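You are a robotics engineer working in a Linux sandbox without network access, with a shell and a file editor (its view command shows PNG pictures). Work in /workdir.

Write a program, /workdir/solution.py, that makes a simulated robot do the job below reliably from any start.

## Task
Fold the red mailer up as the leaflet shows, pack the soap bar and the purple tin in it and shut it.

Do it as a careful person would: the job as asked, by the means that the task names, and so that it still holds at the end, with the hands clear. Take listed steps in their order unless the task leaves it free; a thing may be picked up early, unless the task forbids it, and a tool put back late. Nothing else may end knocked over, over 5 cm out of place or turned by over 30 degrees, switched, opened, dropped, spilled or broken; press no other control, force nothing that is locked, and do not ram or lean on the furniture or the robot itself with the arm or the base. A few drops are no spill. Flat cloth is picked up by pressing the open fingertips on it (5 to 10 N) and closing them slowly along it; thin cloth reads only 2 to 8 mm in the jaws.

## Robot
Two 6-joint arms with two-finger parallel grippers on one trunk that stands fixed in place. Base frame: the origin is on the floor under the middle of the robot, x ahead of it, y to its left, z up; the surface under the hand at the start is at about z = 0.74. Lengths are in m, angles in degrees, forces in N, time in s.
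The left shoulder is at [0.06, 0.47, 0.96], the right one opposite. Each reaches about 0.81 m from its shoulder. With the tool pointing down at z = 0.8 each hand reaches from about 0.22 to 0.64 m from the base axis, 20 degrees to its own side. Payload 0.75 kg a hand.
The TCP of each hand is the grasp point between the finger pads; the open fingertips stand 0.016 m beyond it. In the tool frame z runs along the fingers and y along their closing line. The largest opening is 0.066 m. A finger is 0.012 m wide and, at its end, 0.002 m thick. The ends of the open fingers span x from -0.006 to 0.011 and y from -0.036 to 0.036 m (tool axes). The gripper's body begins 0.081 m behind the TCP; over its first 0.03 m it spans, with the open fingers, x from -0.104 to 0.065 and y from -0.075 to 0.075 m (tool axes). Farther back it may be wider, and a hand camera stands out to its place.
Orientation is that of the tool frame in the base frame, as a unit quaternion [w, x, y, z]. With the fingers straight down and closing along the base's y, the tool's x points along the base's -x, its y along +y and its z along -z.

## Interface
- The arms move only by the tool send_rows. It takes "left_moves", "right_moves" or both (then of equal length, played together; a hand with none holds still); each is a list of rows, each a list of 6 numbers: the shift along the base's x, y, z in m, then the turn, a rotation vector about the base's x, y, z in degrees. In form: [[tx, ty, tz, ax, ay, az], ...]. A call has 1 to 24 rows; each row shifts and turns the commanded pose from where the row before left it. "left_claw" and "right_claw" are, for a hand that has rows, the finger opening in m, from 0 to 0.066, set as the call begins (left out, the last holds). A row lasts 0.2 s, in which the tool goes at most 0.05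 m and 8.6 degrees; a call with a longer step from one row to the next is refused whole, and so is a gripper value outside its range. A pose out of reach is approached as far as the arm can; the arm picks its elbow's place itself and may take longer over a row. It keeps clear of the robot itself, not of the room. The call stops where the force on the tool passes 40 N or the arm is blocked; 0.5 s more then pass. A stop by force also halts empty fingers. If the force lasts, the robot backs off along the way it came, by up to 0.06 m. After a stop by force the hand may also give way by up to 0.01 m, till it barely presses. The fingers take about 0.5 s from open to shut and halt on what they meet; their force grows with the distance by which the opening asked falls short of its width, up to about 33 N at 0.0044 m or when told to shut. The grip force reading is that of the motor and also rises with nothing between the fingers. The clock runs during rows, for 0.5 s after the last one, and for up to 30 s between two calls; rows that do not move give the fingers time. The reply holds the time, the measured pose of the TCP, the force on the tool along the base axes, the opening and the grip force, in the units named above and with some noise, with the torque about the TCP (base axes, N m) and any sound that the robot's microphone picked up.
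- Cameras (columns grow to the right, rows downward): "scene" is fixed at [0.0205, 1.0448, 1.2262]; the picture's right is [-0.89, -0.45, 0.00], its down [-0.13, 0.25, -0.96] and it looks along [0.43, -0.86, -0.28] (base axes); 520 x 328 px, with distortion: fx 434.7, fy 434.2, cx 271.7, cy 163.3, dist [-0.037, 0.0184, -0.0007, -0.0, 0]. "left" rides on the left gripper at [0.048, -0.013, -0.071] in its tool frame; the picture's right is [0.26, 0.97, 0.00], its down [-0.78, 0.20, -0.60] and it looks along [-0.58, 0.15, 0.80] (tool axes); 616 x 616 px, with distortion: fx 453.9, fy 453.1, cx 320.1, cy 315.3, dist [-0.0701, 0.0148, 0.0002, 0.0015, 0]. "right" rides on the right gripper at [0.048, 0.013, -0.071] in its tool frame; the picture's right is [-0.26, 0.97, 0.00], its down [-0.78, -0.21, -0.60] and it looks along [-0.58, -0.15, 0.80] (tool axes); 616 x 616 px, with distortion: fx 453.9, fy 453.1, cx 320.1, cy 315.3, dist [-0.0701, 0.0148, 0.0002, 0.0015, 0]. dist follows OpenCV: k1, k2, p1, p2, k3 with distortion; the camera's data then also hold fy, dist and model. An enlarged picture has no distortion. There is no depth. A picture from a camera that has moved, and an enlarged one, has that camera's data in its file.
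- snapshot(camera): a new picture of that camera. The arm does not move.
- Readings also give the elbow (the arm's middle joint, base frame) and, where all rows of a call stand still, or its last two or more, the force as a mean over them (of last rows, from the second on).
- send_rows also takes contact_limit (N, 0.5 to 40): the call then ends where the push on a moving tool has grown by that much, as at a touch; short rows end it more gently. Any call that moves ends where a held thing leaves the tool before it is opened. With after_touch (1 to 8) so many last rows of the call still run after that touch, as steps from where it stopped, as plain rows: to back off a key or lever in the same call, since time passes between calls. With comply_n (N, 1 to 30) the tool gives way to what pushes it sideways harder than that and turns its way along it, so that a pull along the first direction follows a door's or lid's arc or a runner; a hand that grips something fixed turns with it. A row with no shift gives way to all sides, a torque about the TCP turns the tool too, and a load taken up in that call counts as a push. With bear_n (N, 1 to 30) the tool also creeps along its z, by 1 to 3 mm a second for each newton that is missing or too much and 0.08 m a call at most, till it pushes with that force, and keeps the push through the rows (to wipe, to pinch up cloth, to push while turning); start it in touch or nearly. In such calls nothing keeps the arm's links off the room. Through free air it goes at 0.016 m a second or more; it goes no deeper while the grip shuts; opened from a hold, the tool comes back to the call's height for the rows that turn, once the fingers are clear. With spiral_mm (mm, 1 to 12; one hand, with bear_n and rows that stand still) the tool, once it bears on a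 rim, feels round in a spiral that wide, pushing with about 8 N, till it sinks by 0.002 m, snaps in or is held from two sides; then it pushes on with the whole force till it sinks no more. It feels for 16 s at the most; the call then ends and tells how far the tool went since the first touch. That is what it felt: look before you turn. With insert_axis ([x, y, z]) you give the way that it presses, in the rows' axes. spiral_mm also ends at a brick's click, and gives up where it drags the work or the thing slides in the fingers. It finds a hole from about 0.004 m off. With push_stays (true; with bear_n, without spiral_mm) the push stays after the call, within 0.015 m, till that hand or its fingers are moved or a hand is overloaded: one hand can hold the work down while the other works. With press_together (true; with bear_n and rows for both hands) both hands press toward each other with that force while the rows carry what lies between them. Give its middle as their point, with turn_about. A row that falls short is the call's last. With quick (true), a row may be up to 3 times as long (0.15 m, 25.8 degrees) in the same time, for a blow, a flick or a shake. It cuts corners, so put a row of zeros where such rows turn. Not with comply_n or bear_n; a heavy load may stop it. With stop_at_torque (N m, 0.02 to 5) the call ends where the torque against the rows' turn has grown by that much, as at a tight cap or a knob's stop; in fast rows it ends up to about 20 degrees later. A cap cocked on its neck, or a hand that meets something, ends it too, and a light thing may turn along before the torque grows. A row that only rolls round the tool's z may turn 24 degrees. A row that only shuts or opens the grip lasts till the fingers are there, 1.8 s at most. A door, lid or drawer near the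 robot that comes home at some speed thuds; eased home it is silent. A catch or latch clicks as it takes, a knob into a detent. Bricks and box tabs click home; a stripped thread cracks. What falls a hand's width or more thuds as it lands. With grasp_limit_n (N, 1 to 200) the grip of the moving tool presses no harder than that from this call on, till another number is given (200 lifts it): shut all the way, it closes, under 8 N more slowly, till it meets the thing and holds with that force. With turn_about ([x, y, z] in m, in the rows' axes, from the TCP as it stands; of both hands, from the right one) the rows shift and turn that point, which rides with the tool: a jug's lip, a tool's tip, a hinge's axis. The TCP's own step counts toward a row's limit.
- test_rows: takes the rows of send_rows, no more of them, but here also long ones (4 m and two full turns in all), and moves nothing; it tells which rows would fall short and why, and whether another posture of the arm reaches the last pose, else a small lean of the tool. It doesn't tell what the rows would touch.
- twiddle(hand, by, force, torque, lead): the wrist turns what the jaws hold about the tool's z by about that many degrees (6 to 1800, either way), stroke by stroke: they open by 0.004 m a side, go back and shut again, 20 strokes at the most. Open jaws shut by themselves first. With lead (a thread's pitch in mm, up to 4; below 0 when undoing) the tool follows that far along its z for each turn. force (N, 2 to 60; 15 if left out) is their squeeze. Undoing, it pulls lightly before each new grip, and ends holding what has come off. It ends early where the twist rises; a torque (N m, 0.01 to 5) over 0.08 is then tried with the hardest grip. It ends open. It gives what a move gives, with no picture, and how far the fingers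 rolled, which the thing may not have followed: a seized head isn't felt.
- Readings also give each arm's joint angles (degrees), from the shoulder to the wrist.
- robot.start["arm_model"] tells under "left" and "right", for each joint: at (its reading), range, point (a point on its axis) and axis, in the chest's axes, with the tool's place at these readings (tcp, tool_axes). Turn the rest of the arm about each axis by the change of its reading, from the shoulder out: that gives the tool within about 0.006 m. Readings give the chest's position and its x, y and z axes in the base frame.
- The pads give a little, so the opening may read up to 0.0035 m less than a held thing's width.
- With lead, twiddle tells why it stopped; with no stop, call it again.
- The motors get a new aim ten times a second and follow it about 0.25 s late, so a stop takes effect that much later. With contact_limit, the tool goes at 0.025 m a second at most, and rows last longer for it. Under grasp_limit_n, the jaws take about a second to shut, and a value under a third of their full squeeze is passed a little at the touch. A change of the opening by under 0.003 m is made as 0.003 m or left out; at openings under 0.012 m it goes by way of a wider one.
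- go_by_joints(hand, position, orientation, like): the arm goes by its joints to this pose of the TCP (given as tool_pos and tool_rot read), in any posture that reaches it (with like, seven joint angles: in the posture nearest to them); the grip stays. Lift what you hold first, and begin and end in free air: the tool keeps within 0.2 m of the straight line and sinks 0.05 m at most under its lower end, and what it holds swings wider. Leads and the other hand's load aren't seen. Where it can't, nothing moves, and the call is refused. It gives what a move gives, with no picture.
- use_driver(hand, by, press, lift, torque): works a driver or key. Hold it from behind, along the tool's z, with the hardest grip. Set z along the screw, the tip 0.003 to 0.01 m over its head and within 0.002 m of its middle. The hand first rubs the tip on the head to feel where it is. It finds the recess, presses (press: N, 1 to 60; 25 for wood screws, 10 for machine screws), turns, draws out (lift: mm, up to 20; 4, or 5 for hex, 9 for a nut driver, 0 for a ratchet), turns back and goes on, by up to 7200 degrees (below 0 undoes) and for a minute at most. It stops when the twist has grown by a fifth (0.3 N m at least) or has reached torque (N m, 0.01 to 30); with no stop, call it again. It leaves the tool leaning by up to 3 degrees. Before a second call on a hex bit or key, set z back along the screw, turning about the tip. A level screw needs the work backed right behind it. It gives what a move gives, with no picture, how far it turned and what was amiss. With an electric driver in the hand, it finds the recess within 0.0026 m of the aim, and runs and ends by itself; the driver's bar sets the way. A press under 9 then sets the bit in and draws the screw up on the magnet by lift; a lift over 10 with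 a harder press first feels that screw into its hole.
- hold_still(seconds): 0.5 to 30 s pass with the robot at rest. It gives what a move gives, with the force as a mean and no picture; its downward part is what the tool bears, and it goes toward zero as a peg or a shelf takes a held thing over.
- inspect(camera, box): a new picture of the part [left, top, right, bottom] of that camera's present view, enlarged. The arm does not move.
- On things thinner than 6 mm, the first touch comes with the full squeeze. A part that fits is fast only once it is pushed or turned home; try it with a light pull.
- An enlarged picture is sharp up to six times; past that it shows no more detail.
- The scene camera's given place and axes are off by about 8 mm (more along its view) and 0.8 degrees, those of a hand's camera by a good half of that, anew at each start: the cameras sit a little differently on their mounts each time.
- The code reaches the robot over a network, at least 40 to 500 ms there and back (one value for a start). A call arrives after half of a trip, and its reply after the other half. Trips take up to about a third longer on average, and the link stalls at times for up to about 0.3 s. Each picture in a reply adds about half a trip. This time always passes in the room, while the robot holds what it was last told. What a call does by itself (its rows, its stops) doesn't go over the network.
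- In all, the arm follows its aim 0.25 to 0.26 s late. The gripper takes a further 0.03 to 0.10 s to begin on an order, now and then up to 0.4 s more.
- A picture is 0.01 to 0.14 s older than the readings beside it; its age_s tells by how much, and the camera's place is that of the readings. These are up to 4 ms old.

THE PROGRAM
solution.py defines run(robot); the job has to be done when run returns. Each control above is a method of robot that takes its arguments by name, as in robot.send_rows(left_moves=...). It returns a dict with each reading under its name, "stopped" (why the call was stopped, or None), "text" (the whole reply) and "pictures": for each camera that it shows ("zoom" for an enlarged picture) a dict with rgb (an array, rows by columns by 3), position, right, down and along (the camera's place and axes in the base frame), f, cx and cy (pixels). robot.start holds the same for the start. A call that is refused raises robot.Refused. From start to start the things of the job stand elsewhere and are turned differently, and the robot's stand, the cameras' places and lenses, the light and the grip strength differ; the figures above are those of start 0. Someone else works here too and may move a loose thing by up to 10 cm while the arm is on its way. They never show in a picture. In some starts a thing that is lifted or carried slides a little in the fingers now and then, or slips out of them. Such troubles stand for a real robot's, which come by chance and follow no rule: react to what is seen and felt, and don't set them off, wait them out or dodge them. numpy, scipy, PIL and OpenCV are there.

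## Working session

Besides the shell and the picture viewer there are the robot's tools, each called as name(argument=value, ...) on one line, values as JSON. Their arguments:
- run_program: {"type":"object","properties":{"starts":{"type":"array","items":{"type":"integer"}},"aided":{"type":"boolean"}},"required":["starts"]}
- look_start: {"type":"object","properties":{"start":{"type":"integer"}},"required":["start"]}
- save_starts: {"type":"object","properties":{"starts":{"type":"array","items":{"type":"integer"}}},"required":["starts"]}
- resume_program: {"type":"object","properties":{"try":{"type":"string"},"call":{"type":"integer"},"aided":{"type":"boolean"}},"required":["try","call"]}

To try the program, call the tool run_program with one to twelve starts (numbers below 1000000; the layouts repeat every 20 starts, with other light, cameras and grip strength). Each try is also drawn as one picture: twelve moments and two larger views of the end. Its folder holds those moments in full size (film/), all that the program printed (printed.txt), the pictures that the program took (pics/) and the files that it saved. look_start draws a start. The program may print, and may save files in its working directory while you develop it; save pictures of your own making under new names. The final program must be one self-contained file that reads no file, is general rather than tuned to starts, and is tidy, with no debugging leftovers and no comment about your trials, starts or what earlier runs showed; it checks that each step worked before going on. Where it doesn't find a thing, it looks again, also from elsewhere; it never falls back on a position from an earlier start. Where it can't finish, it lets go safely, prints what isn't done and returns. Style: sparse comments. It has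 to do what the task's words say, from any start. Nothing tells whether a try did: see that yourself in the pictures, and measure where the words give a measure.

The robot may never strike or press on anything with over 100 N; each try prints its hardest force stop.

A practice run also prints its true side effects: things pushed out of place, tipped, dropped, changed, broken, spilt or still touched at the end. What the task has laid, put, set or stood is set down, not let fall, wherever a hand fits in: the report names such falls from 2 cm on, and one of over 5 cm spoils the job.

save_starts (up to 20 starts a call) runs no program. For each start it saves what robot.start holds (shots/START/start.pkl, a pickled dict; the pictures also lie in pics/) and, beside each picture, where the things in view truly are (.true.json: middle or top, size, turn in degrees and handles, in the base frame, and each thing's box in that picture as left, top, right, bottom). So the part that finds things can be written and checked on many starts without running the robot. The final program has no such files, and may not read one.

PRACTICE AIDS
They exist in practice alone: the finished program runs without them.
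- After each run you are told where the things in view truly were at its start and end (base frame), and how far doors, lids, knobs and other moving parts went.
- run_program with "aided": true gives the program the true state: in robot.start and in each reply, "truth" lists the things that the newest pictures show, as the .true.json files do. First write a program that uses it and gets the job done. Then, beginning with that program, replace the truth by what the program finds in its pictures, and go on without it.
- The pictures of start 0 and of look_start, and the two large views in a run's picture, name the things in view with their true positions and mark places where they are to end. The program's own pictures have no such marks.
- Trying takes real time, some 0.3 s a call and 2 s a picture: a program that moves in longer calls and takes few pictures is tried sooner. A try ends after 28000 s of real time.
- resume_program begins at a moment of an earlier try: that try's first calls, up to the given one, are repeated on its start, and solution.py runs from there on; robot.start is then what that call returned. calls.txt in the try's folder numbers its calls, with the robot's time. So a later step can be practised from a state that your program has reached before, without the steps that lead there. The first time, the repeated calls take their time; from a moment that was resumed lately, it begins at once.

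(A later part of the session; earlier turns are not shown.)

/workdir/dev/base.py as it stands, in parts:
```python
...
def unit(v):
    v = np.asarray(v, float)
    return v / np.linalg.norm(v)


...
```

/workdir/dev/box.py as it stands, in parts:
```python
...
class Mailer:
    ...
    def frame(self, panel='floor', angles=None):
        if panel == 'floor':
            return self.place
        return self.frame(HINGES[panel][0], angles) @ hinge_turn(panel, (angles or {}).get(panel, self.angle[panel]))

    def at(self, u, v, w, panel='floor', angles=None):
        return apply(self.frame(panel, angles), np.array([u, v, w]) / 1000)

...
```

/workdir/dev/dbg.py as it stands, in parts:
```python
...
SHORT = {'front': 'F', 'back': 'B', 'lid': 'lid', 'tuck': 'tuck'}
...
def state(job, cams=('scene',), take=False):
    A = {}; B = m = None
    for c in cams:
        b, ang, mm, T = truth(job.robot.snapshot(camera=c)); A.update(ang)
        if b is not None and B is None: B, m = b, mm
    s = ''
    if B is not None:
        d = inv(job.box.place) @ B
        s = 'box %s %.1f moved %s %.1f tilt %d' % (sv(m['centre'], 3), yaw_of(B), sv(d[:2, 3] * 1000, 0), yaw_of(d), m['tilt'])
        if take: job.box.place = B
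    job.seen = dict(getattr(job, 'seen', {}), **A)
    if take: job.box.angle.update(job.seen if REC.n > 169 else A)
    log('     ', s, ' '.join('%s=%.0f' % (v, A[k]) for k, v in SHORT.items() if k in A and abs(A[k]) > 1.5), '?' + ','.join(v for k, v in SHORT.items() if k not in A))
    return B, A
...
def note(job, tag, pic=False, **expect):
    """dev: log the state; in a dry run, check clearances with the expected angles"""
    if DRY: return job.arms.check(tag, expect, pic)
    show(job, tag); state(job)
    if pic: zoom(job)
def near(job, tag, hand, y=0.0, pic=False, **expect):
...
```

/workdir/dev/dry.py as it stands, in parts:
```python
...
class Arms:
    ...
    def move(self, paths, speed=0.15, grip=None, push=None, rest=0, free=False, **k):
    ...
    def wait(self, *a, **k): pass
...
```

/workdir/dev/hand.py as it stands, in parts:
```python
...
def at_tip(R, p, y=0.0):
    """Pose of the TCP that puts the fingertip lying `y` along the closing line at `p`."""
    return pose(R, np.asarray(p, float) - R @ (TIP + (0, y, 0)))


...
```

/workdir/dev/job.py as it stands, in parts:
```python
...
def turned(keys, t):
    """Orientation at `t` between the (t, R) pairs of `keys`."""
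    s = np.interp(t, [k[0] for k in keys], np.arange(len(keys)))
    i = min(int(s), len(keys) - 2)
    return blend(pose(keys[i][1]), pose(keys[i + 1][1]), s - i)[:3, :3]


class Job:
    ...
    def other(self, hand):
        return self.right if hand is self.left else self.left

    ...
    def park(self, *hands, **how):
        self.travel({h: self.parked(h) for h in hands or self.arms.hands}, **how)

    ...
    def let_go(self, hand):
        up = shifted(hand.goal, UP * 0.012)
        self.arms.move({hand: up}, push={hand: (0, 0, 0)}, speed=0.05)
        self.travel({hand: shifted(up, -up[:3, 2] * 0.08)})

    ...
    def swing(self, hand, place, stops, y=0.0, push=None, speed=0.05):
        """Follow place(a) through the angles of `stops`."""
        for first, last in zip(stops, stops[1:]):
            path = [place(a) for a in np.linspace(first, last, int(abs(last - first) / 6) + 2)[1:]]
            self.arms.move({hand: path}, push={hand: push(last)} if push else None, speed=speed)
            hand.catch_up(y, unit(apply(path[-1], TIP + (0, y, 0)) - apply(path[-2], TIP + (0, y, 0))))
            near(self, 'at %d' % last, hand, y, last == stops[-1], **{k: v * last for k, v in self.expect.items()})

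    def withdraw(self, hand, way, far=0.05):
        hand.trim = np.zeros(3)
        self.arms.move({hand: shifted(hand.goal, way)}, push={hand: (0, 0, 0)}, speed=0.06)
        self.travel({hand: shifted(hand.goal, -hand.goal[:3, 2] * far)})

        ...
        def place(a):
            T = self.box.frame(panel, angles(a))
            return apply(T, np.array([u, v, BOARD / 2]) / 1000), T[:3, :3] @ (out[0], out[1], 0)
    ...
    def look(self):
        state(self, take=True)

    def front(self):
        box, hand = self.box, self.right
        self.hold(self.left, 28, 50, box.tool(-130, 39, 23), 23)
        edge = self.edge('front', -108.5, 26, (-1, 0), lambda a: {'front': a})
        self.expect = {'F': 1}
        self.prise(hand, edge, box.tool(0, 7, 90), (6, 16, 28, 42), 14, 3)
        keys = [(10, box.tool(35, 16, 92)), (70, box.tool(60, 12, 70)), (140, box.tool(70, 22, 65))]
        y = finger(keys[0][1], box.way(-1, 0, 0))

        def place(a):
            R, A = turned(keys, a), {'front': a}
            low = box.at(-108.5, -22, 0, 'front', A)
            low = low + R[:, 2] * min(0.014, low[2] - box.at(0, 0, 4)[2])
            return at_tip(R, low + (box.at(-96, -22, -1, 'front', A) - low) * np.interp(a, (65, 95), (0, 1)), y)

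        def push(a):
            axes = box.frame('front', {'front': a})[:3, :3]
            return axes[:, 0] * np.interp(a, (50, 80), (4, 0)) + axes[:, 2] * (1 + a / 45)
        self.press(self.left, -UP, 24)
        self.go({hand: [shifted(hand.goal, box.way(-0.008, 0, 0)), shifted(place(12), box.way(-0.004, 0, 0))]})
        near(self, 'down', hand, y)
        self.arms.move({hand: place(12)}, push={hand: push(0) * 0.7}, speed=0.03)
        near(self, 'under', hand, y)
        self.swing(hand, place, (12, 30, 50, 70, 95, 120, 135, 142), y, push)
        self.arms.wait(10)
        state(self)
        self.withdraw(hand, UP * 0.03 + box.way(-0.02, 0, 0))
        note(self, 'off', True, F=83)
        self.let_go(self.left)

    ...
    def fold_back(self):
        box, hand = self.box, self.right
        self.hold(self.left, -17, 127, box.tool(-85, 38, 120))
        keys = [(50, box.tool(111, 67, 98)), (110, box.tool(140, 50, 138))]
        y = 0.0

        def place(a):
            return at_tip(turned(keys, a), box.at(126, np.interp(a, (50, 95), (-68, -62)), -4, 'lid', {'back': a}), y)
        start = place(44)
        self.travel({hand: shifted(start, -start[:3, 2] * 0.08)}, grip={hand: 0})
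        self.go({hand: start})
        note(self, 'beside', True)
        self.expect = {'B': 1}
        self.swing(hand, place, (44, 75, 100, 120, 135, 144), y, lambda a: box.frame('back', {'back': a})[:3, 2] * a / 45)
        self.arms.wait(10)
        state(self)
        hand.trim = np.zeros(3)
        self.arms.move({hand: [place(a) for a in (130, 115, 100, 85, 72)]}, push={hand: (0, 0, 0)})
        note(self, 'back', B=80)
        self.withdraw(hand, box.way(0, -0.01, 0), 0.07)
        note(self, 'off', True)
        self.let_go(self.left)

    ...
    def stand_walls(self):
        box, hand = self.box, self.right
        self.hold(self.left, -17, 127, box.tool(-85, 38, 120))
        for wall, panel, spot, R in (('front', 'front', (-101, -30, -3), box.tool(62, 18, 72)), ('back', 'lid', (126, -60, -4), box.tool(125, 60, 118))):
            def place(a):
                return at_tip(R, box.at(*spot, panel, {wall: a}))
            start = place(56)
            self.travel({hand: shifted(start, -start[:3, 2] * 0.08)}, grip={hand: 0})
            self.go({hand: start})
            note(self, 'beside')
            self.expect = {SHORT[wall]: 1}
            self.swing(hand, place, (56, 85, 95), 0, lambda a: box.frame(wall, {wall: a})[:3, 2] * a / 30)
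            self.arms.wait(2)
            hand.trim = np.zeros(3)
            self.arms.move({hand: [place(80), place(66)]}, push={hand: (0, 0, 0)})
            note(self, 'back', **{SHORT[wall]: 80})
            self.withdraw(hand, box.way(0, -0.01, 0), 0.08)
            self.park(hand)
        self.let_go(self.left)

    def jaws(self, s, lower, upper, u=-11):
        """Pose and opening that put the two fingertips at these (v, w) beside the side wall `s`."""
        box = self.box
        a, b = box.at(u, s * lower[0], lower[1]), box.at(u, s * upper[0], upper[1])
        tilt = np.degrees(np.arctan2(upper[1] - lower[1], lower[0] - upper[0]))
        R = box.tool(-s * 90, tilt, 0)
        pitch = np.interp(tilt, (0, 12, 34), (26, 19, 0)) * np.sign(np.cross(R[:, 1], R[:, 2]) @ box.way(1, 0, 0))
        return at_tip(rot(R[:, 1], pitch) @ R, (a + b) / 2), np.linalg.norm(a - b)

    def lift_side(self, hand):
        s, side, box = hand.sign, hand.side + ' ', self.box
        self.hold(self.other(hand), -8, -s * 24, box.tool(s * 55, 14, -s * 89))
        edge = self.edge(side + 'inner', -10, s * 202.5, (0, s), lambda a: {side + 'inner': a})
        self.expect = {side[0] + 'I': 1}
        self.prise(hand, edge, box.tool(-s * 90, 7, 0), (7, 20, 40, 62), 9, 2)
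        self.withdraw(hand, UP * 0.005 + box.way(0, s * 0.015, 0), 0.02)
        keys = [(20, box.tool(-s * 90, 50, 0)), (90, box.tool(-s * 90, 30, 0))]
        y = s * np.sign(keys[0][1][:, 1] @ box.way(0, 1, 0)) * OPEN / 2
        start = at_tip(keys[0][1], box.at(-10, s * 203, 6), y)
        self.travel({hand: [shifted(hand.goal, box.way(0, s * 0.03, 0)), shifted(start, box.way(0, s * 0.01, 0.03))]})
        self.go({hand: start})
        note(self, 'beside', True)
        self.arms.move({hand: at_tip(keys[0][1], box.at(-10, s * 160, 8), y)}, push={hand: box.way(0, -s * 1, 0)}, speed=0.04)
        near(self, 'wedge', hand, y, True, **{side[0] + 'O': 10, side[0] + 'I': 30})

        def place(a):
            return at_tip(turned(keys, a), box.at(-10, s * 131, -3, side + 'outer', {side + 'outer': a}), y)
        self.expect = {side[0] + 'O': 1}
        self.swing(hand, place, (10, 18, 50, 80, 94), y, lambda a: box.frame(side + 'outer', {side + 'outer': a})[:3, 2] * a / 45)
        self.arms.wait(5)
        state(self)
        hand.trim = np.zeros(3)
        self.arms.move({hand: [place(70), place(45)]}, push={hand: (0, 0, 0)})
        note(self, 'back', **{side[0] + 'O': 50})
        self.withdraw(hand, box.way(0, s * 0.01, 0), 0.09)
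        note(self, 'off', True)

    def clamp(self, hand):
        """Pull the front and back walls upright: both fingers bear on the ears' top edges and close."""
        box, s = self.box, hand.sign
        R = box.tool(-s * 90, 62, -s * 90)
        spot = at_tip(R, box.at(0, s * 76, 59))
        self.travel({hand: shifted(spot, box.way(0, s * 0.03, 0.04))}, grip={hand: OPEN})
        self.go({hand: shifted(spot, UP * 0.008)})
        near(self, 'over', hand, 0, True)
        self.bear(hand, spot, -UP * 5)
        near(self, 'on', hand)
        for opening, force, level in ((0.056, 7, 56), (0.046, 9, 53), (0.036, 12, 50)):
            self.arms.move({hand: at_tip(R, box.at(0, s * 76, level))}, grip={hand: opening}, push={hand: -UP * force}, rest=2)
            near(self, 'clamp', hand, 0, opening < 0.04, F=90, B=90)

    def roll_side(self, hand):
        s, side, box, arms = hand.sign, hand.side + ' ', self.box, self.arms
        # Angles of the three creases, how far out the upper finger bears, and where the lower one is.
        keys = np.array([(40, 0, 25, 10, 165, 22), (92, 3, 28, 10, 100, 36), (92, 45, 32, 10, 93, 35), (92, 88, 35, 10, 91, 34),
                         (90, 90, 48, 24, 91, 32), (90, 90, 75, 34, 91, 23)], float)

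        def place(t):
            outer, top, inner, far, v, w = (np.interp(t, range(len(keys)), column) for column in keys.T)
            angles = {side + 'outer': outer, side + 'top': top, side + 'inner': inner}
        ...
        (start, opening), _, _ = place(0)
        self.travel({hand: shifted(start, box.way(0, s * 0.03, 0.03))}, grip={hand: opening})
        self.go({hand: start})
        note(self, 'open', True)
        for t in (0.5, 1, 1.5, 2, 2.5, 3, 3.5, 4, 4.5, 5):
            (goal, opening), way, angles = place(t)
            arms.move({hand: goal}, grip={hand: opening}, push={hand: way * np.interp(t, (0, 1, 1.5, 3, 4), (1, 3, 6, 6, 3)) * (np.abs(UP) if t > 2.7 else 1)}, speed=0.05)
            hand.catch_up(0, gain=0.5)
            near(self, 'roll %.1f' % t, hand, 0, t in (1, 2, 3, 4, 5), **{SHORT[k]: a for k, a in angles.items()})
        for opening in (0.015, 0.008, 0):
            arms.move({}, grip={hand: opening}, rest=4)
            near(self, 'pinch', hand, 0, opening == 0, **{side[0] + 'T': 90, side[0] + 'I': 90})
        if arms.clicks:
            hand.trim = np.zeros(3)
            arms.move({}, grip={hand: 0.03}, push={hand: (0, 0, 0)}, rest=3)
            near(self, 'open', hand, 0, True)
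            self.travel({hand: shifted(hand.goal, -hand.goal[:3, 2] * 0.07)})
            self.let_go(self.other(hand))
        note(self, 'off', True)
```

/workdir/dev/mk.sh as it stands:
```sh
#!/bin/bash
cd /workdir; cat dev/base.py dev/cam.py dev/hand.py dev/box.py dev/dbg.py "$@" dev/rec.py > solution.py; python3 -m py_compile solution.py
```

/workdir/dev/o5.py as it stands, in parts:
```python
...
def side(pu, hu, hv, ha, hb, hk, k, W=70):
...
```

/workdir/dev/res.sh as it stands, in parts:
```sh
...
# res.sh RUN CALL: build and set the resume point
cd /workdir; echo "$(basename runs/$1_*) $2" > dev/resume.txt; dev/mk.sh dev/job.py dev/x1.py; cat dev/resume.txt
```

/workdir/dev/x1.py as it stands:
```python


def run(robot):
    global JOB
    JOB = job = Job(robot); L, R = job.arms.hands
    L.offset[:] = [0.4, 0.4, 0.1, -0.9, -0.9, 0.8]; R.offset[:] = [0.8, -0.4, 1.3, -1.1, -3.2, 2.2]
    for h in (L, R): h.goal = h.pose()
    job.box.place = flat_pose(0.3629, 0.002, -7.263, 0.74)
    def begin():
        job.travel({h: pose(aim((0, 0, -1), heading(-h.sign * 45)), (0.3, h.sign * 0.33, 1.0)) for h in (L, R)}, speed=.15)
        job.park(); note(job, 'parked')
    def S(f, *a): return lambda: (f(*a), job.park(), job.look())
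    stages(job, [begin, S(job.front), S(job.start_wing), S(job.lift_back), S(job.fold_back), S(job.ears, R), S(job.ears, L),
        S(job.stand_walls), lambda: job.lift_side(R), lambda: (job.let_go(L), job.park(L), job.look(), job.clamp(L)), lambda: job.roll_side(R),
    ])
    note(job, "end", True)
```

View /workdir/pics/a.png

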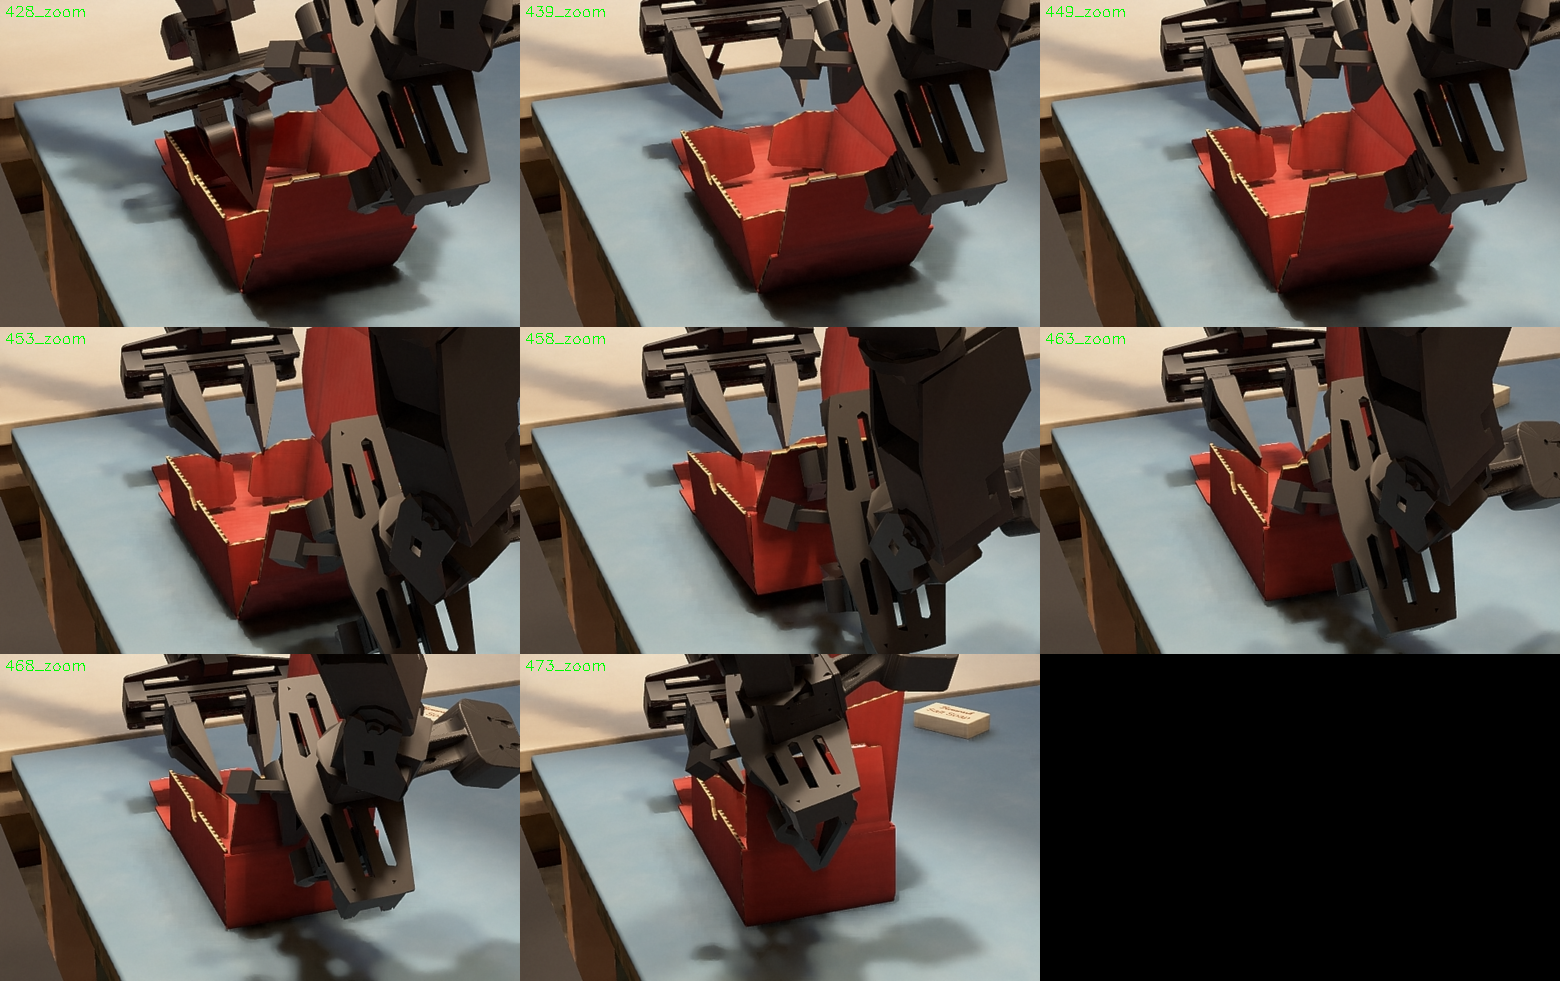

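```bash
cd /workdir; sed -n '1,17p' runs/032_start1/log.txt | cut -c1-200;  sed -n '/beside/,$p' runs/029_start1/log.txt | grep -v ": go" | cut -c1-170 | head -70
```

```text
278: go | l (-17 127 16) e(0 -0 1) F(-1 2 1) w0.0  
282: go | r (-85 -29 37) e(-1 1 -1) F(-2 -3 1) w0.0  
285: beside | l (-18 127 3) e(-1 0 0) F(-6 9 26) w0.0 | r (-84 -32 37) e(-0 -2 -1) F(-1 -2 1) w0.0  
286:       box (0.373 -0.006 0.742) -2.5 moved (2 -1) -0.5 tilt 0 F=67 B=65 lFe=93 lBe=87 rFe=91 rBe=85 ?tuck,rW
288: at 85 r (-59.4 -30.9 48.0) goal (-63 -30 48) F (-3 -3 1) w0 box (2 -1) -0.4  F=86 B=65 lFe=93 lBe=87 rFe=91 rBe=85 rW=29  
290: at 95 r (-54.1 -31.0 48.4) goal (-54 -30 49) F (-2 -3 0) w0 box (2 -1) -0.4  F=91 B=65 lFe=93 lBe=87 rFe=91 rBe=85 rW=29  
293: back | l (-18 127 3) e(-1 0 -0) F(-6 8 25) w0.0 | r (-77 -31 44) e(-0 -1 2) F(2 4 -2) w0.0  
294:       box (0.374 -0.007 0.742) -2.4 moved (2 -2) -0.4 tilt 0 F=81 B=65 lFe=93 lBe=87 rFe=91 rBe=85 ?lid,tuck,rW
299: go | r (97 -61 57) e(-2 -1 -2) F(1 0 2) w0.0  
302: beside | l (-18 127 3) e(-1 0 -0) F(-6 8 25) w0.0 | r (100 -59 60) e(1 1 2) F(0 -1 -2) w0.0  
303:       box (0.374 -0.007 0.742) -2.2 moved (2 -2) -0.2 tilt 0 F=81 B=65 lFe=93 lBe=87 rFe=91 rBe=85 rW=29 ?lW,rT,rI
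305: at 85 r (62.6 -58.2 74.2) goal (65 -60 73) F (4 1 -2) w0 box (2 -2) -0.3  B=89 lFe=93 lBe=87 rFe=91 rBe=85 rW=29  
307: at 95 r (55.2 -59.2 74.0) goal (53 -60 74) F (7 2 0) w0 box (1 -2) -1.0  B=93 lid=2 lFe=93 lBe=87 rFe=91 rBe=85 rW=29  
310: back | l (-18 126 3) e(-1 -1 0) F(-5 5 23) w0.0 | r (88 -62 66) e(0 -2 1) F(-6 -2 2) w0.0  
311:       box (0.372 -0.007 0.742) -2.9 moved (1 -2) -0.9 tilt 0 B=80 lFe=93 lBe=87 rFe=91 rBe=85 rW=29 ?F,rT,rI
319:       box (0.371 -0.006 0.741) -3.0 moved (-0 -1) -1.0 tilt 0 lFe=93 rFe=91 rBe=85 rW=29 ?F,B,lid,tuck,lBe
319: ==== checkpoint after stage 7
113: beside | l (-16 21 3) e(-3 3 0) F(-7 11 29) w0.0 | r (131 -100 28) e(0 -0 -1) F(-5 -2 2) w66.1  
114:       box (0.370 -0.004 0.741) -4.1 moved (1 -1) -0.1 tilt 0 F=80 rW=29 ?tuck,lI,lW,rI
117: under r (129.3 -79.7 5.0) goal (128 -78 6) F (-3 -4 0) w66 box (3 -0) 2.4  F=80 rW=42  
120: at 25 r (123.0 -79.7 24.4) goal (123 -78 30) F (5 3 -6) w66 box (3 -0) 2.4  F=80 B=18 lid=2 rW=38  
122: at 50 r (101.7 -81.7 53.4) goal (104 -78 56) F (2 -2 -1) w66 box (3 -0) 2.4  F=80 B=46 lid=2 rW=49  
124: at 75 r (77.3 -83.1 72.4) goal (77 -78 72) F (7 -1 -4) w66 box (3 -0) 2.4  F=80 B=74 lid=3 rW=44  
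126: at 100 r (43.5 -78.5 80.0) goal (45 -78 75) F (6 4 -1) w66 box (3 -0) 2.4  F=80 B=103 lid=3 rW=30  
129:       box (0.372 -0.004 0.741) -1.6 moved (3 -0) 2.4 tilt 0 F=80 B=103 lid=3 rW=30 ?tuck,lT,lI,lW
131: off | l (-14 20 3) e(-1 2 0) F(-4 9 28) w0.0 | r (59 -160 103) e(1 0 -1) F(-0 0 -1) w66.1  
132:       box (0.372 -0.004 0.741) -1.6 moved (3 -0) 2.4 tilt 0 F=80 B=55 rW=29 ?lid,tuck,lI,lW
137:       box (0.372 -0.004 0.741) -2.0 moved (3 -0) 2.0 tilt 0 rW=29 ?F,B,lid,tuck,lBe,lW
137: ==== checkpoint after stage 3
145: beside | l (-20 129 3) e(-3 2 -0) F(-7 9 28) w0.0 | r (109 -68 46) e(-0 0 -1) F(2 0 -2) w0.0  
146:       box (0.372 -0.004 0.742) -1.9 moved (0 0) 0.1 tilt 0 B=55 rW=29 ?F,lW,rFe,rI
149: at 75 r (79.9 -63.5 71.8) goal (78 -65 70) F (1 -1 -1) w0 box (0 0) 0.4 tilt 2 B=75 lO=2 rW=29  
151: at 100 r (46.7 -60.6 74.2) goal (47 -62 73) F (2 0 -2) w0 box (0 -0) 0.0  B=100 lid=2 rW=29  
153: at 120 r (21.1 -61.0 66.4) goal (23 -62 67) F (7 3 -1) w0 box (0 -0) 0.0  B=119 lid=2 rW=29  
155: at 135 r (6.6 -61.3 56.7) goal (7 -62 56) F (6 4 0) w0 box (0 -0) 0.0  B=133 lid=2 rW=29  
157: at 144 r (2.2 -61.6 52.8) goal (-1 -62 48) F (7 2 2) w0 box (-0 -0) -0.3  B=137 lid=4 lBe=-3 rBe=-2 rW=29  
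160:       box (0.371 -0.004 0.742) -2.6 moved (-1 -1) -0.6 tilt 0 B=137 lid=4 lBe=-4 rBe=-4 rW=29 ?F,tuck,rT,rI
161: back | l (-19 128 3) e(-2 1 -0) F(-6 7 29) w0.0 | r (80 -65 67) e(-2 -0 -2) F(0 1 1) w0.0  
162:       box (0.371 -0.005 0.742) -2.6 moved (-1 -1) -0.6 tilt 0 B=80 rW=29 ?F,lW,rFe,rI
164: off | l (-19 128 3) e(-2 1 -0) F(-7 9 29) w0.0 | r (116 -126 103) e(1 2 2) F(-0 -0 -2) w0.0  
165:       box (0.371 -0.005 0.742) -2.6 moved (-1 -1) -0.6 tilt 0 F=80 B=80 rW=29 ?rFe,rO,rT,rI
170: ---- resumed at 170
171:       box (0.371 -0.004 0.742) -3.0 moved (-1 -0) -1.0 tilt 0 rW=29 ?F,B,lid,tuck,lBe,lO
171: ==== checkpoint after stage 4
178: beside | l (-3 120 1) e(-3 2 -0) F(-8 11 30) w0.0 | r (84 -120 24) e(-0 -0 -1) F(-4 -1 2) w0.0  
179:       box (0.371 -0.004 0.741) -2.7 moved (-0 -0) 0.3 tilt 0 B=80 rW=29 ?F,lid,tuck,rFe
181: at 45 r (41.3 -114.8 31.0) goal (38 -114 30) F (4 -1 -3) w0 box (-0 -0) -0.0  rBe=32 rW=29  
183: at 90 r (23.1 -88.8 34.1) goal (24 -90 32) F (3 1 -3) w0 box (-0 -0) 0.3  B=80 rBe=92  
185: at 120 r (23.4 -72.3 31.4) goal (26 -72 32) F (0 -1 2) w0 box (-0 -1) 0.4  F=80 B=74 rBe=114  
187: at 140 r (33.3 -59.9 31.2) goal (32 -61 31) F (-2 -2 2) w0 box (-0 -1) 0.4  F=80 B=69 rBe=135  
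189: at 152 r (37.1 -55.9 31.2) goal (37 -56 30) F (-2 -3 2) w0 box (-0 -1) 0.4  F=80 B=68 rBe=142  
192:       box (0.371 -0.004 0.741) -2.6 moved (-0 -1) 0.4 tilt 0 F=80 B=68 rBe=144 ?tuck,lW,rI,rW
195: off | l (-2 120 1) e(-2 2 -0) F(-7 11 30) w0.0 | r (30 -180 85) e(0 2 1) F(3 1 -3) w0.0  
196:       box (0.371 -0.004 0.742) -2.0 moved (-0 -0) 1.0 tilt 0 rBe=85 rW=29 ?F,B,lid,tuck
199: beside | l (-2 120 1) e(-2 2 -0) F(-6 8 30) w0.0 | r (-83 -120 25) e(0 0 -0) F(-2 -2 2) w0.0  
200:       box (0.371 -0.005 0.742) -2.5 moved (-0 -1) 0.5 tilt 0 F=80 rBe=85 ?B,lid,tuck,rW
202: at 45 r (-39.7 -113.4 27.5) goal (-38 -114 30) F (-4 -3 2) w0 box (-0 -1) 0.5  F=94 rFe=35 rBe=85  
204: at 90 r (-23.5 -89.1 30.3) goal (-24 -90 32) F (-2 -3 2) w0 box (0 -1) 0.7  F=83 rFe=90 rBe=85 rW=29  
206: at 120 r (-24.8 -70.8 30.2) goal (-26 -72 32) F (-1 -2 2) w0 box (0 -1) 0.6  F=73 B=68 rFe=123 rBe=85  
208: at 140 r (-31.0 -61.0 29.6) goal (-32 -61 31) F (-1 -2 2) w0 box (0 -1) 0.6  F=71 B=68 rFe=140 rBe=85  
210: at 152 r (-35.6 -54.4 30.7) goal (-37 -56 30) F (1 -0 1) w0 box (0 -1) 0.6  F=70 B=68 rFe=151 rBe=85  
213:       box (0.372 -0.005 0.742) -2.2 moved (0 -1) 0.8 tilt 0 F=70 B=68 rFe=154 rBe=85 ?lid,tuck,lW,rW
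216: off | l (-2 119 1) e(-2 1 -0) F(-6 9 30) w0.0 | r (-19 -174 94) e(-0 0 1) F(2 2 -3) w0.0  
217:       box (0.372 -0.005 0.742) -2.0 moved (0 -1) 1.0 tilt 0 rFe=91 rBe=85 rW=29 ?F,B,lid,tuck
222:       box (0.371 -0.005 0.741) -2.0 moved (-0 -1) 1.0 tilt 0 rFe=91 rBe=85 rW=29 ?F,B,lid,tuck,lBe,lO
222: ==== checkpoint after stage 5
231: beside | l (88 120 22) e(-0 -0 -1) F(-3 2 2) w0.0 | r (-3 -121 2) e(-3 -3 -0) F(-7 -7 28) w0.0  
232:       box (0.371 -0.005 0.742) -2.3 moved (0 0) -0.3 tilt 0 B=68 rFe=91 rBe=85 rW=29 ?F,lid,tuck,lFe
234: at 45 l (46.0 115.6 32.1) goal (44 114 33) F (5 -1 -3) w0 box (0 0) -0.3 tilt 2 B=87 lBe=23 rFe=91 rBe=85 rO=2  
236: at 90 l (31.1 90.2 38.8) goal (31 90 38) F (3 0 -3) w0 box (0 -0) -0.3 tilt 3 B=86 lBe=83 rFe=91 rBe=85 rO=3  
238: at 120 l (30.5 71.1 37.2) goal (32 72 37) F (-0 1 1) w0 box (0 1) -0.3  B=70 lBe=117 rFe=91 rBe=85  
240: at 140 l (37.5 60.8 36.0) goal (38 61 35) F (-3 2 2) w0 box (1 1) -0.3  B=67 lBe=135 rFe=91 rBe=85  
242: at 152 l (42.3 55.1 33.9) goal (43 56 33) F (-3 2 2) w0 box (1 1) -0.3  B=65 lBe=146 rFe=91 rBe=85  
245:       box (0.372 -0.004 0.742) -2.3 moved (1 1) -0.3 tilt 0 B=65 lBe=147 rFe=91 rBe=85 ?F,tuck,lI,rW
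248: off | l (36 182 90) e(-0 -1 1) F(3 -1 -2) w0.0 | r (-2 -120 2) e(-2 -2 0) F(-7 -8 30) w0.0  
249:       box (0.372 -0.004 0.742) -2.3 moved (1 1) -0.3 tilt 0 F=70 lBe=87 rFe=91 rBe=85 rW=29 ?B,lid,tuck,lFe
252: beside | l (-87 121 23) e(0 1 0) F(-2 2 2) w0.0 | r (-2 -120 2) e(-2 -2 0) F(-7 -6 30) w0.0  
253:       box (0.372 -0.004 0.742) -2.5 moved (1 1) -0.5 tilt 0 F=70 lBe=87 rFe=91 rBe=85 rW=29 ?B,lid,tuck,lW
255: at 45 l (-43.7 114.0 30.4) goal (-43 114 32) F (-3 3 0) w0 box (1 1) -0.5  F=92 lFe=29 lBe=87 rFe=91 rBe=85 rW=29  
257: at 90 l (-29.9 89.6 36.3) goal (-29 90 37) F (-3 2 1) w0 box (1 1) -0.5  F=89 lFe=87 lBe=87 rFe=91 rBe=85 rW=29  
259: at 120 l (-31.7 71.4 35.7) goal (-31 72 36) F (-2 3 1) w0 box (1 1) -0.5  F=70 B=65 lFe=123 lBe=87 rFe=91 rBe=85  
261: at 140 l (-37.2 60.8 33.9) goal (-37 61 34) F (-2 2 2) w0 box (1 1) -0.5  F=68 B=65 lFe=142 lBe=87 rFe=91 rBe=85  
263: at 152 l (-41.9 55.4 33.3) goal (-42 56 32) F (2 1 1) w0 box (1 1) -0.5  F=67 B=65 lFe=153 lBe=87 rFe=91 rBe=85  
266:       box (0.372 -0.004 0.741) -2.5 moved (1 1) -0.5 tilt 0 F=67 B=65 lFe=158 lBe=87 rFe=91 rBe=85 ?lid,tuck,lW,rW
269: off | l (-25 174 98) e(-0 -0 1) F(3 -1 -2) w0.0 | r (-2 -120 2) e(-2 -2 0) F(-7 -7 29) w0.0  
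270:       box (0.372 -0.004 0.741) -2.5 moved (1 1) -0.5 tilt 0 F=67 lFe=93 lBe=87 rFe=91 rBe=85 rW=29 ?B,lid,tuck,lW
275:       box (0.372 -0.005 0.742) -2.0 moved (0 0) 0.0 tilt 0 lFe=93 rFe=91 rBe=85 rW=29 ?F,B,lid,tuck,lBe,lO
```

```bash
cd /workdir; grep -E "box \[" runs/015_start1/log.txt | cut -c1-110 | tail -22; grep -n -B2 -A22 "def run" runs/015_start1/solution.py | head -5; sed -n '/^def run/,$p' runs/015_start1/solution.py | head -70
```

```text
47:    box [0.364, -0.014, 0.741] -9.0 tilt 0 F=38 lBe=1 ?tuck,rBe,rI,rW
49:    box [0.364, -0.014, 0.742] -9.0 tilt 0 F=80 lBe=1 ?tuck,lFe,rI,rW
52:    box [0.364, -0.014, 0.741] -9.0 tilt 0 F=41 lBe=1 ?tuck,rBe,rI,rW
54:    box [0.364, -0.014, 0.741] -9.0 tilt 0 F=113 lBe=1 ?tuck,lI,rI,rW
57:    box [0.364, -0.014, 0.741] -9.0 tilt 0 F=57 lBe=1 ?tuck,rBe,rI,rW
59:    box [0.364, -0.014, 0.741] -9.0 tilt 0 F=137 lFe=-4 lBe=1 rFe=-4 ?tuck,lI,rI,rW
62:    box [0.364, -0.014, 0.741] -9.0 tilt 0 F=70 lFe=0 lBe=1 rFe=0 ?tuck,rBe,rI,rW
64:    box [0.364, -0.014, 0.741] -9.0 tilt 0 F=70 lFe=0 lBe=1 rFe=0 ?tuck,rBe,rI,rW
66:    box [0.364, -0.014, 0.741] -9.0 tilt 0 F=137 lFe=-5 lBe=1 rFe=-5 ?tuck,lT,rI,rW
68:    box [0.364, -0.014, 0.741] -9.0 tilt 0 F=74 lBe=1 rFe=0 ?tuck,lFe,rI,rW
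71:    box [0.364, -0.014, 0.741] -9.0 tilt 0 F=139 lFe=-9 lBe=1 rFe=-9 ?tuck,lT,rI,rW
73:    box [0.364, -0.014, 0.741] -9.0 tilt 0 F=82 lFe=0 lBe=1 rFe=0 ?tuck,rBe,rI,rW
76:    box [0.365, -0.014, 0.741] -8.0 tilt 0 F=140 lFe=-12 lBe=1 rFe=-12 ?tuck,lT,rI,rW
78:    box [0.365, -0.014, 0.741] -8.0 tilt 0 F=83 lBe=1 ?tuck,rBe,rI,rW
95:    box [0.363, -0.012, 0.741] -8.0 tilt 0 F=141 lFe=-8 lBe=1 rFe=-8 ?lid,tuck,lT,rW
98:    box [0.364, -0.013, 0.742] -7.0 tilt 0 F=84 lFe=0 lBe=1 rFe=0 ?lid,tuck,rI,rW
101:    box [0.365, -0.012, 0.741] -7.0 tilt 0 F=142 lFe=-10 lBe=1 rFe=-10 ?lid,tuck,rI,rW
104:    box [0.366, -0.013, 0.742] -6.0 tilt 0 F=84 lFe=-1 lBe=1 rFe=-1 ?lid,tuck,rI,rW
107:    box [0.367, -0.013, 0.741] -6.0 tilt 0 F=143 lFe=-10 lBe=1 rFe=-10 ?lid,tuck,rI,rW
110:    box [0.368, -0.013, 0.742] -5.0 tilt 0 F=85 lFe=-2 lBe=1 rFe=-2 ?lid,tuck,rI,rW
113:    box [0.369, -0.013, 0.741] -5.0 tilt 0 F=143 lFe=-11 lBe=1 rFe=-10 ?lid,tuck,rI,rW
116:    box [0.37, -0.014, 0.742] -4.0 tilt 0 F=85 lFe=-3 lBe=1 rFe=-3 ?lid,tuck,rI,rW
361-    A.move({}, push={h: (0, 0, -f)}, rest=2); show(A, 'press', B, [h])
362-
363:def run(robot):
364-    setup(robot)
365-    h = R; o = O(180, -2.5, 90); y = 0.033 * np.sign(o[:, 1] @ V(1, 0, 0))
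def run(robot):
    setup(robot)
    h = R; o = O(180, -2.5, 90); y = 0.033 * np.sign(o[:, 1] @ V(1, 0, 0))
    go({L: at_tip(O(-90, 45, -90), P(-70, 190, 40))}, grip={L: .066})
    go({h: at_tip(o, P(-46, -40, 60), y)}, grip={h: .066})
    go({h: at_tip(o, P(-46, -40, 9), y)})
    A.move({h: at_tip(o, P(-46, -40, 3), y)}, speed=.03, rest=1)
    def rep(t):
        w = h.width / 2 * np.sign(y)
        log(t, 'far', sv(apply(inv(B), h.tip(w)) * 1000), 'near', sv(apply(inv(B), h.tip(-w)) * 1000), sv(h.force), 'w %.1f' % (h.width * 1000), A.reply['right_finger_force']); state(A)
    A.move({}, push={h: (0, 0, -12)}, rest=2)
    A.move({}, grip={h: 0.03}, rest=5, grasp_limit_n=8)
    T0 = shifted(h.goal, V(0.002, 0, 0))
    piv = P(-50, 0, 2)
    A.move({h: [about(piv, V(0, 1, 0), a) @ T0 for a in np.linspace(0, 47, 8)[1:]]}, speed=.05); rep('up')
    A.move({}, grip={h: .066}, push={h: (0, 0, 0)}, rest=2, grasp_limit_n=200); rep('open')
    A.move({h: shifted(h.goal, V(-.02, 0, .04))}, speed=.1); rep('off')
    o = O(70, 20, 90)
    go({h: at_tip(o, P(-120, -40, 70), -y)})
    hold(L, O(-115, 42, -25), 35, 10, 10)
    go({h: at_tip(o, P(-120, -40, 8), -y)})
    edge = lambda a, r=54: P(-54 - r * np.cos(np.radians(a)), -40, 1.5 + r * np.sin(np.radians(a)) - 10)
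    a = 15
    for top in (60, 90, 90, 115, 135):
        A.move({h: [at_tip(o, edge(x), -y) for x in np.linspace(a, top, 8)]}, speed=.06, rest=1); rep(top)
        zoom(A, P(-54, -30, 20), .15)
        a = max(15, top * .4 - 10)
        A.move({h: [at_tip(o, edge(x, 60), -y) for x in np.linspace(top, a, 8)]}, speed=.1, rest=2); rep('back')
    A.take(robot.hold_still(seconds=20)); state(A)
    for top, hold_s in ((135, 0), (135, 10), (135, 30)):
        A.move({h: [at_tip(o, edge(x), -y) for x in np.linspace(a, top, 8)]}, speed=.06, rest=1)
        if hold_s: A.take(robot.hold_still(seconds=hold_s))
        rep((top, hold_s))
        A.move({h: [at_tip(o, edge(x, 60), -y) for x in np.linspace(top, a, 8)]}, speed=.1, rest=2); rep('back')
    A.move({}, push={L: (0, 0, 0)}); go({L: shifted(L.goal, (0, .05, .05))}); hold(L, O(-100, 42, -10), 40, 75, 10)
    A.move({h: [at_tip(o, edge(x), -y) for x in np.linspace(a, 135, 8)]}, speed=.06, rest=1)
    for z in (25, 17, 10, 6):
        A.move({h: at_tip(o, P(-15, -40, z), -y)}, speed=.06, rest=1); rep(z)
        zoom(A, P(-54, -30, 20), .15)
        A.move({h: at_tip(o, P(-30, -40, 75), -y)}, speed=.06, rest=1); rep('up')
        A.move({h: [at_tip(o, P(-90, -40, 70), -y)] + [at_tip(o, edge(x), -y) for x in np.linspace(60, 135, 8)]}, speed=.1)
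    zoom(A, P(-54, -30, 20), .15)


class Recorder:
    def __init__(self, robot):
        import shutil
        self.robot, self.Refused, self.n, self.upto = robot, robot.Refused, 0, 0
        self.start = robot.start
        if 'arm_model' not in robot.start or robot.start['time'] > 0.5:
            folder, upto = open('/workdir/dev/resume.txt').read().split()
            self.upto = int(upto); self.tape = open('/workdir/runs/%s/tape.pkl' % folder, 'rb')
            self.start = pickle.load(self.tape)
        self.out = open('tape.pkl', 'wb'); pickle.dump(self.start, self.out)
    def __getattr__(self, name):
        def call(**k):
            if name == 'test_rows': return self.robot.test_rows(**k)
            self.n += 1
            if self.n <= self.upto:
                was, r = pickle.load(self.tape)
                assert was == name, (self.n, was, name)
                if self.n == self.upto: log('---- resumed at', self.n)
            else:
                r = dict(getattr(self.robot, name)(**k))
            pickle.dump((name, r), self.out); self.out.flush()
            return r
        return call
_run = run
def run(robot):
    global REC
```

```bash
cd /workdir
python3 - <<'E'
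s=open('dev/job.py').read()
s=s.replace("""        self.swing(hand, place, (12, 30, 50, 70, 95, 120, 135, 142), y, push)
        self.arms.wait(10)
""","""        self.swing(hand, place, (12, 30, 50, 70, 95, 120, 135, 142), y, push)
        self.bottom_out(hand, place(148), 'front', y)
""")
s=s.replace("""            return at_tip(turned(keys, a), box.at(126, np.interp(a, (50, 95), (-68, -62)), -4, 'lid', {'back': a}), y)""",
"""            return at_tip(turned(keys, a), box.at(np.interp(a, (90, 120), (126, 100)), np.interp(a, (50, 95), (-68, -62)), -4, 'lid', {'back': a}), y)""")
s=s.replace("""        self.swing(hand, place, (44, 75, 100, 120, 135, 144), y, lambda a: box.frame('back', {'back': a})[:3, 2] * a / 45)
        self.arms.wait(10)
""","""        self.swing(hand, place, (44, 75, 100, 120, 135, 142), y, lambda a: box.frame('back', {'back': a})[:3, 2] * a / 45)
        self.bottom_out(hand, place(148), 'back', y)
""")
s=s.replace("""    def withdraw(self""","""    def bottom_out(self, hand, goal, wall, y):
        \"\"\"Press a wall over against its stop and let the crease creep.\"\"\"
        for force in (8, 14):
            self.arms.move({hand: goal}, push={hand: unit(self.box.frame(wall, {wall: 155})[:3, 2]) * force}, speed=0.03, rest=1)
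            near(self, 'hard', hand, y)
        self.arms.wait(12)

    def withdraw(self""")
a=s.index('    def clamp(self'); b=s.index('    def roll_side(self')
s=s[:a]+s[b:]
s=s.replace("""            near(self, 'roll %.1f' % t, hand, 0, t in (1, 2, 3, 4, 5), **{SHORT[k]: a for k, a in angles.items()})
""","""            near(self, 'roll %.1f' % t, hand, 0, t in (1, 2, 3, 4, 5), **{SHORT[k]: a for k, a in angles.items()})
            if t == 3:
                self.let_go(self.other(hand))
                self.park(self.other(hand))
                near(self, 'alone', hand)
""").replace("""            self.let_go(self.other(hand))
        note(self, 'off', True)
""","""        note(self, 'off', True)
""")
s=s.replace("(0, 12, 34), (26, 19, 0)","(0, 12, 34), (23, 17, 0)")
s=s.replace("note(self, 'back', B=80)","note(self, 'back', B=85)").replace("F=83)","F=85)").replace("**{SHORT[wall]: 80}","**{SHORT[wall]: 85}")
s=s.replace("[place(80), place(66)]","[place(84), place(70)]")
open('dev/job.py','w').write(s)
x=open('dev/x1.py').read()
x=x.replace("lambda: job.lift_side(R), lambda: (job.let_go(L), job.park(L), job.look(), job.clamp(L)), lambda: job.roll_side(R),","lambda: job.lift_side(L), lambda: job.roll_side(L),")
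open('dev/x1.py','w').write(x)
E
sed -i 's/if take: job.box.angle.update(job.seen if REC.n > 169 else A)/if take: job.box.angle.update(job.seen)/' dev/dbg.py
python3 dev/dry.py dev/job.py dev/x1.py 4 | cut -c1-200 | awk 'NR<14 || NR>62'
```

```text
beside           l box 4 f-1-lT@0.8; l table 24 block-@0.8; r box 2 f+1-rW@1.0; r table 18 cam-@1.0 | q [24, 55, 80, 80, 67, -100]
at 75            l box 4 f-1-lT@0.2; l table 24 block-@0.2; r box -2 f+1-lid@1.0; r table 26 cam-@0.2 | q [27, 52, 76, 67, 73, -105]
at 100           l box 4 f-1-lT@0.2; l table 24 block-@0.2; r box -0 f+1-lid@0.2 | q [31, 52, 71, 55, 76, -114]
at 120           l box 4 cam-lW@1.0; l table 24 block-@0.3; r box 2 f+1-B@1.0 | q [33, 53, 70, 51, 76, -119]
at 135           l box 4 f-1-lT@1.0; l table 24 block-@1.0; r box 1 f+1-B@1.0 | q [34, 53, 73, 52, 74, -120]
at 142           l box 4 f-1-lT@1.0; l table 24 block-@1.0; r box 1 f+1-B@1.0 | q [34, 53, 74, 52, 73, -121]
hard             l box 4 f-1-lT@1.0; l table 24 block-@1.0; r box -4 f+1-B@1.0 | q [34, 53, 75, 53, 72, -122]
hard             l box 4 f-1-lT@1.0; l table 24 block-@1.0; r box -4 f+1-B@1.0 | q [34, 53, 75, 53, 72, -122]
back             l box 4 cam-lW@0.4; l table 24 block-@0.1; r box 4 f+1-B@0.1 | q [26, 52, 76, 68, 72, -105]
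off              l box 4 f-1-lT@0.2; l table 24 block-@0.2; r box 17 f+1-lid@0.2 | q [18, 48, 78, 63, 79, -105]
beside           l box 13 f+1-lT@0.8; r box 15 f+1-rBe@1.0 | q [26, 41, 99, 70, 48, -118]
at 45            l box 13 f+1-lT@0.2; r box -0 f+1-rBe@1.0; r table 27 cam-@1.0 | q [30, 37, 114, 93, 43, -125]
at 90            l box 13 f+1-lT@0.3; r box -0 f+1-rBe@0.3; r table 20 cam-@1.0 | q [35, 37, 118, 114, 41, -126]
open             l box 9 f-1-lI@1.0; r box 4 rail-rW@0.1 | q [25, 34, 116, 79, 47, -49]
roll 0.5         l box -1 f-1-lI@1.0; l table 18 rail-@1.0; r box 4 rail-rW@0.3 | q [24, 40, 115, 94, 60, -62]
roll 1.0         l box -2 f-1-lI@0.3; l table 21 rail-@0.3; r box 4 rail-rW@0.3 | q [29, 39, 112, 95, 56, -58]
roll 1.5         l box -0 f-1-lI@1.0; r box 4 rail-rW@1.0 | q [31, 38, 112, 92, 52, -53]
roll 2.0         l box -0 f-1-lI@1.0; r box 4 rail-rW@1.0 | q [33, 36, 111, 88, 47, -48]
roll 2.5         l box -1 f-1-lI@0.5; r box 4 rail-rW@0.5 | q [35, 35, 109, 79, 42, -38]
roll 3.0         l box -0 f-1-lI@1.0; r box 4 rail-rW@1.0 | q [37, 34, 107, 70, 38, -27]
alone            l box -0 f-1-lI@0.0; r box 4 rail-rW@0.0 | q [32, 0, 116, 10, 59, -63]
roll 3.5         l box -0 f-1-lI@0.7 | q [43, 32, 105, 45, 31, 0]
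roll 4.0         l box -1 f-1-lI@1.0; l dq -16 -@1.0 | q [51, 30, 104, 5, 24, 42]
roll 4.5         l box -2 f-1-lI@0.5 | q [55, 32, 103, -15, 27, 61]
roll 5.0         l box -2 f-1-lI@0.5 | q [58, 34, 101, -28, 32, 73]
pinch            l box -1 f+1-lO@1.0 | q
pinch            l box -5 f+1-lO@1.0 | q
pinch            l box -9 f+1-lO@1.0 | q
open             l box 6 f+1-lO@1.0 | q
off              l box 7 f+1-lO@0.2 | q [60, 23, 104, -24, 39, 71]
```

```bash
cd /workdir; sed -i 's/self.hold(self.other(hand), -8, -s \* 24, box.tool(s \* 55, 14, -s \* 89))/self.hold(self.other(hand), -9, -s * 22, box.tool(s * 45, 16, -s * 89))/' dev/job.py; python3 dev/dry.py dev/job.py dev/x1.py 8 | cut -c1-200 | head -18; dev/mk.sh dev/job.py dev/x1.py
```

```text
over             l box 4 f-1-lT@0.0; l table 24 block-@0.0; r box 10 rail-rW@0.8 | q [40, 32, 104, 9, 40, 25]
down             l box 5 f-1-lT@0.5; r box 10 rail-rW@0.5 | q [40, 33, 104, 9, 39, 25]
in               l box -1 f+1-lI@1.0; r box 10 rail-rW@1.0 | q [40, 34, 103, 9, 40, 26]
at 7             l box -2 f+1-lI@1.0; r box 10 rail-rW@1.0 | q [41, 33, 103, 9, 41, 27]
at 20            l box -2 f+1-lI@1.0; r box 10 rail-rW@1.0 | q [41, 32, 103, 9, 42, 27]
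at 40            l box -2 f+1-lI@0.5; r box 10 rail-rW@0.5 | q [42, 30, 101, 8, 45, 29]
at 62            l box -2 f+1-lI@0.5; r box 10 rail-rW@0.5 | q [44, 30, 98, 8, 48, 31]
off              l box 25 f-1-lFe@1.0; r box 10 rail-rW@1.0 | q [43, 29, 99, 8, 48, 31]
beside           l box 10 f+1-lt2@0.9; r box 10 rail-rW@0.1 | q [20, 34, 117, 78, 50, -53]
wedge            l box 9 f+1-lI@1.0; r box 10 rail-rW@0.3 | q [26, 35, 115, 81, 47, -49]
at 18            l box -3 f+1-lI@1.0; r box 10 rail-rW@0.3 | q [31, 36, 112, 83, 45, -47]
at 50            l box 1 f+1-lT@0.5; r box 10 rail-rW@0.5 | q [35, 31, 109, 68, 39, -26]
at 80            l box 3 f+1-lO@0.5; r box 10 rail-rW@0.5; hands 22 f-1-cam@1.0 | q [41, 31, 102, 48, 37, -3]
at 94            l box 2 f+1-lFe@1.0; r box 10 rail-rW@1.0; hands 9 f-1-cam@1.0 | q [43, 32, 99, 41, 38, 5]
back             l box 4 f+1-lO@0.3; r box 10 rail-rW@0.3; hands 24 f-1-cam@0.3 | q [35, 32, 110, 70, 40, -30]
off              l box 14 f+1-lO@0.1; r box 10 rail-rW@0.1 | q [25, 19, 115, 59, 49, -25]
open             l box 9 f-1-lI@1.0; r box 10 rail-rW@0.1 | q [25, 34, 116, 79, 47, -49]
roll 0.5         l box -1 f-1-lI@1.0; l table 18 rail-@1.0; r box 10 rail-rW@0.3 | q [24, 40, 115, 94, 60, -62]
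```

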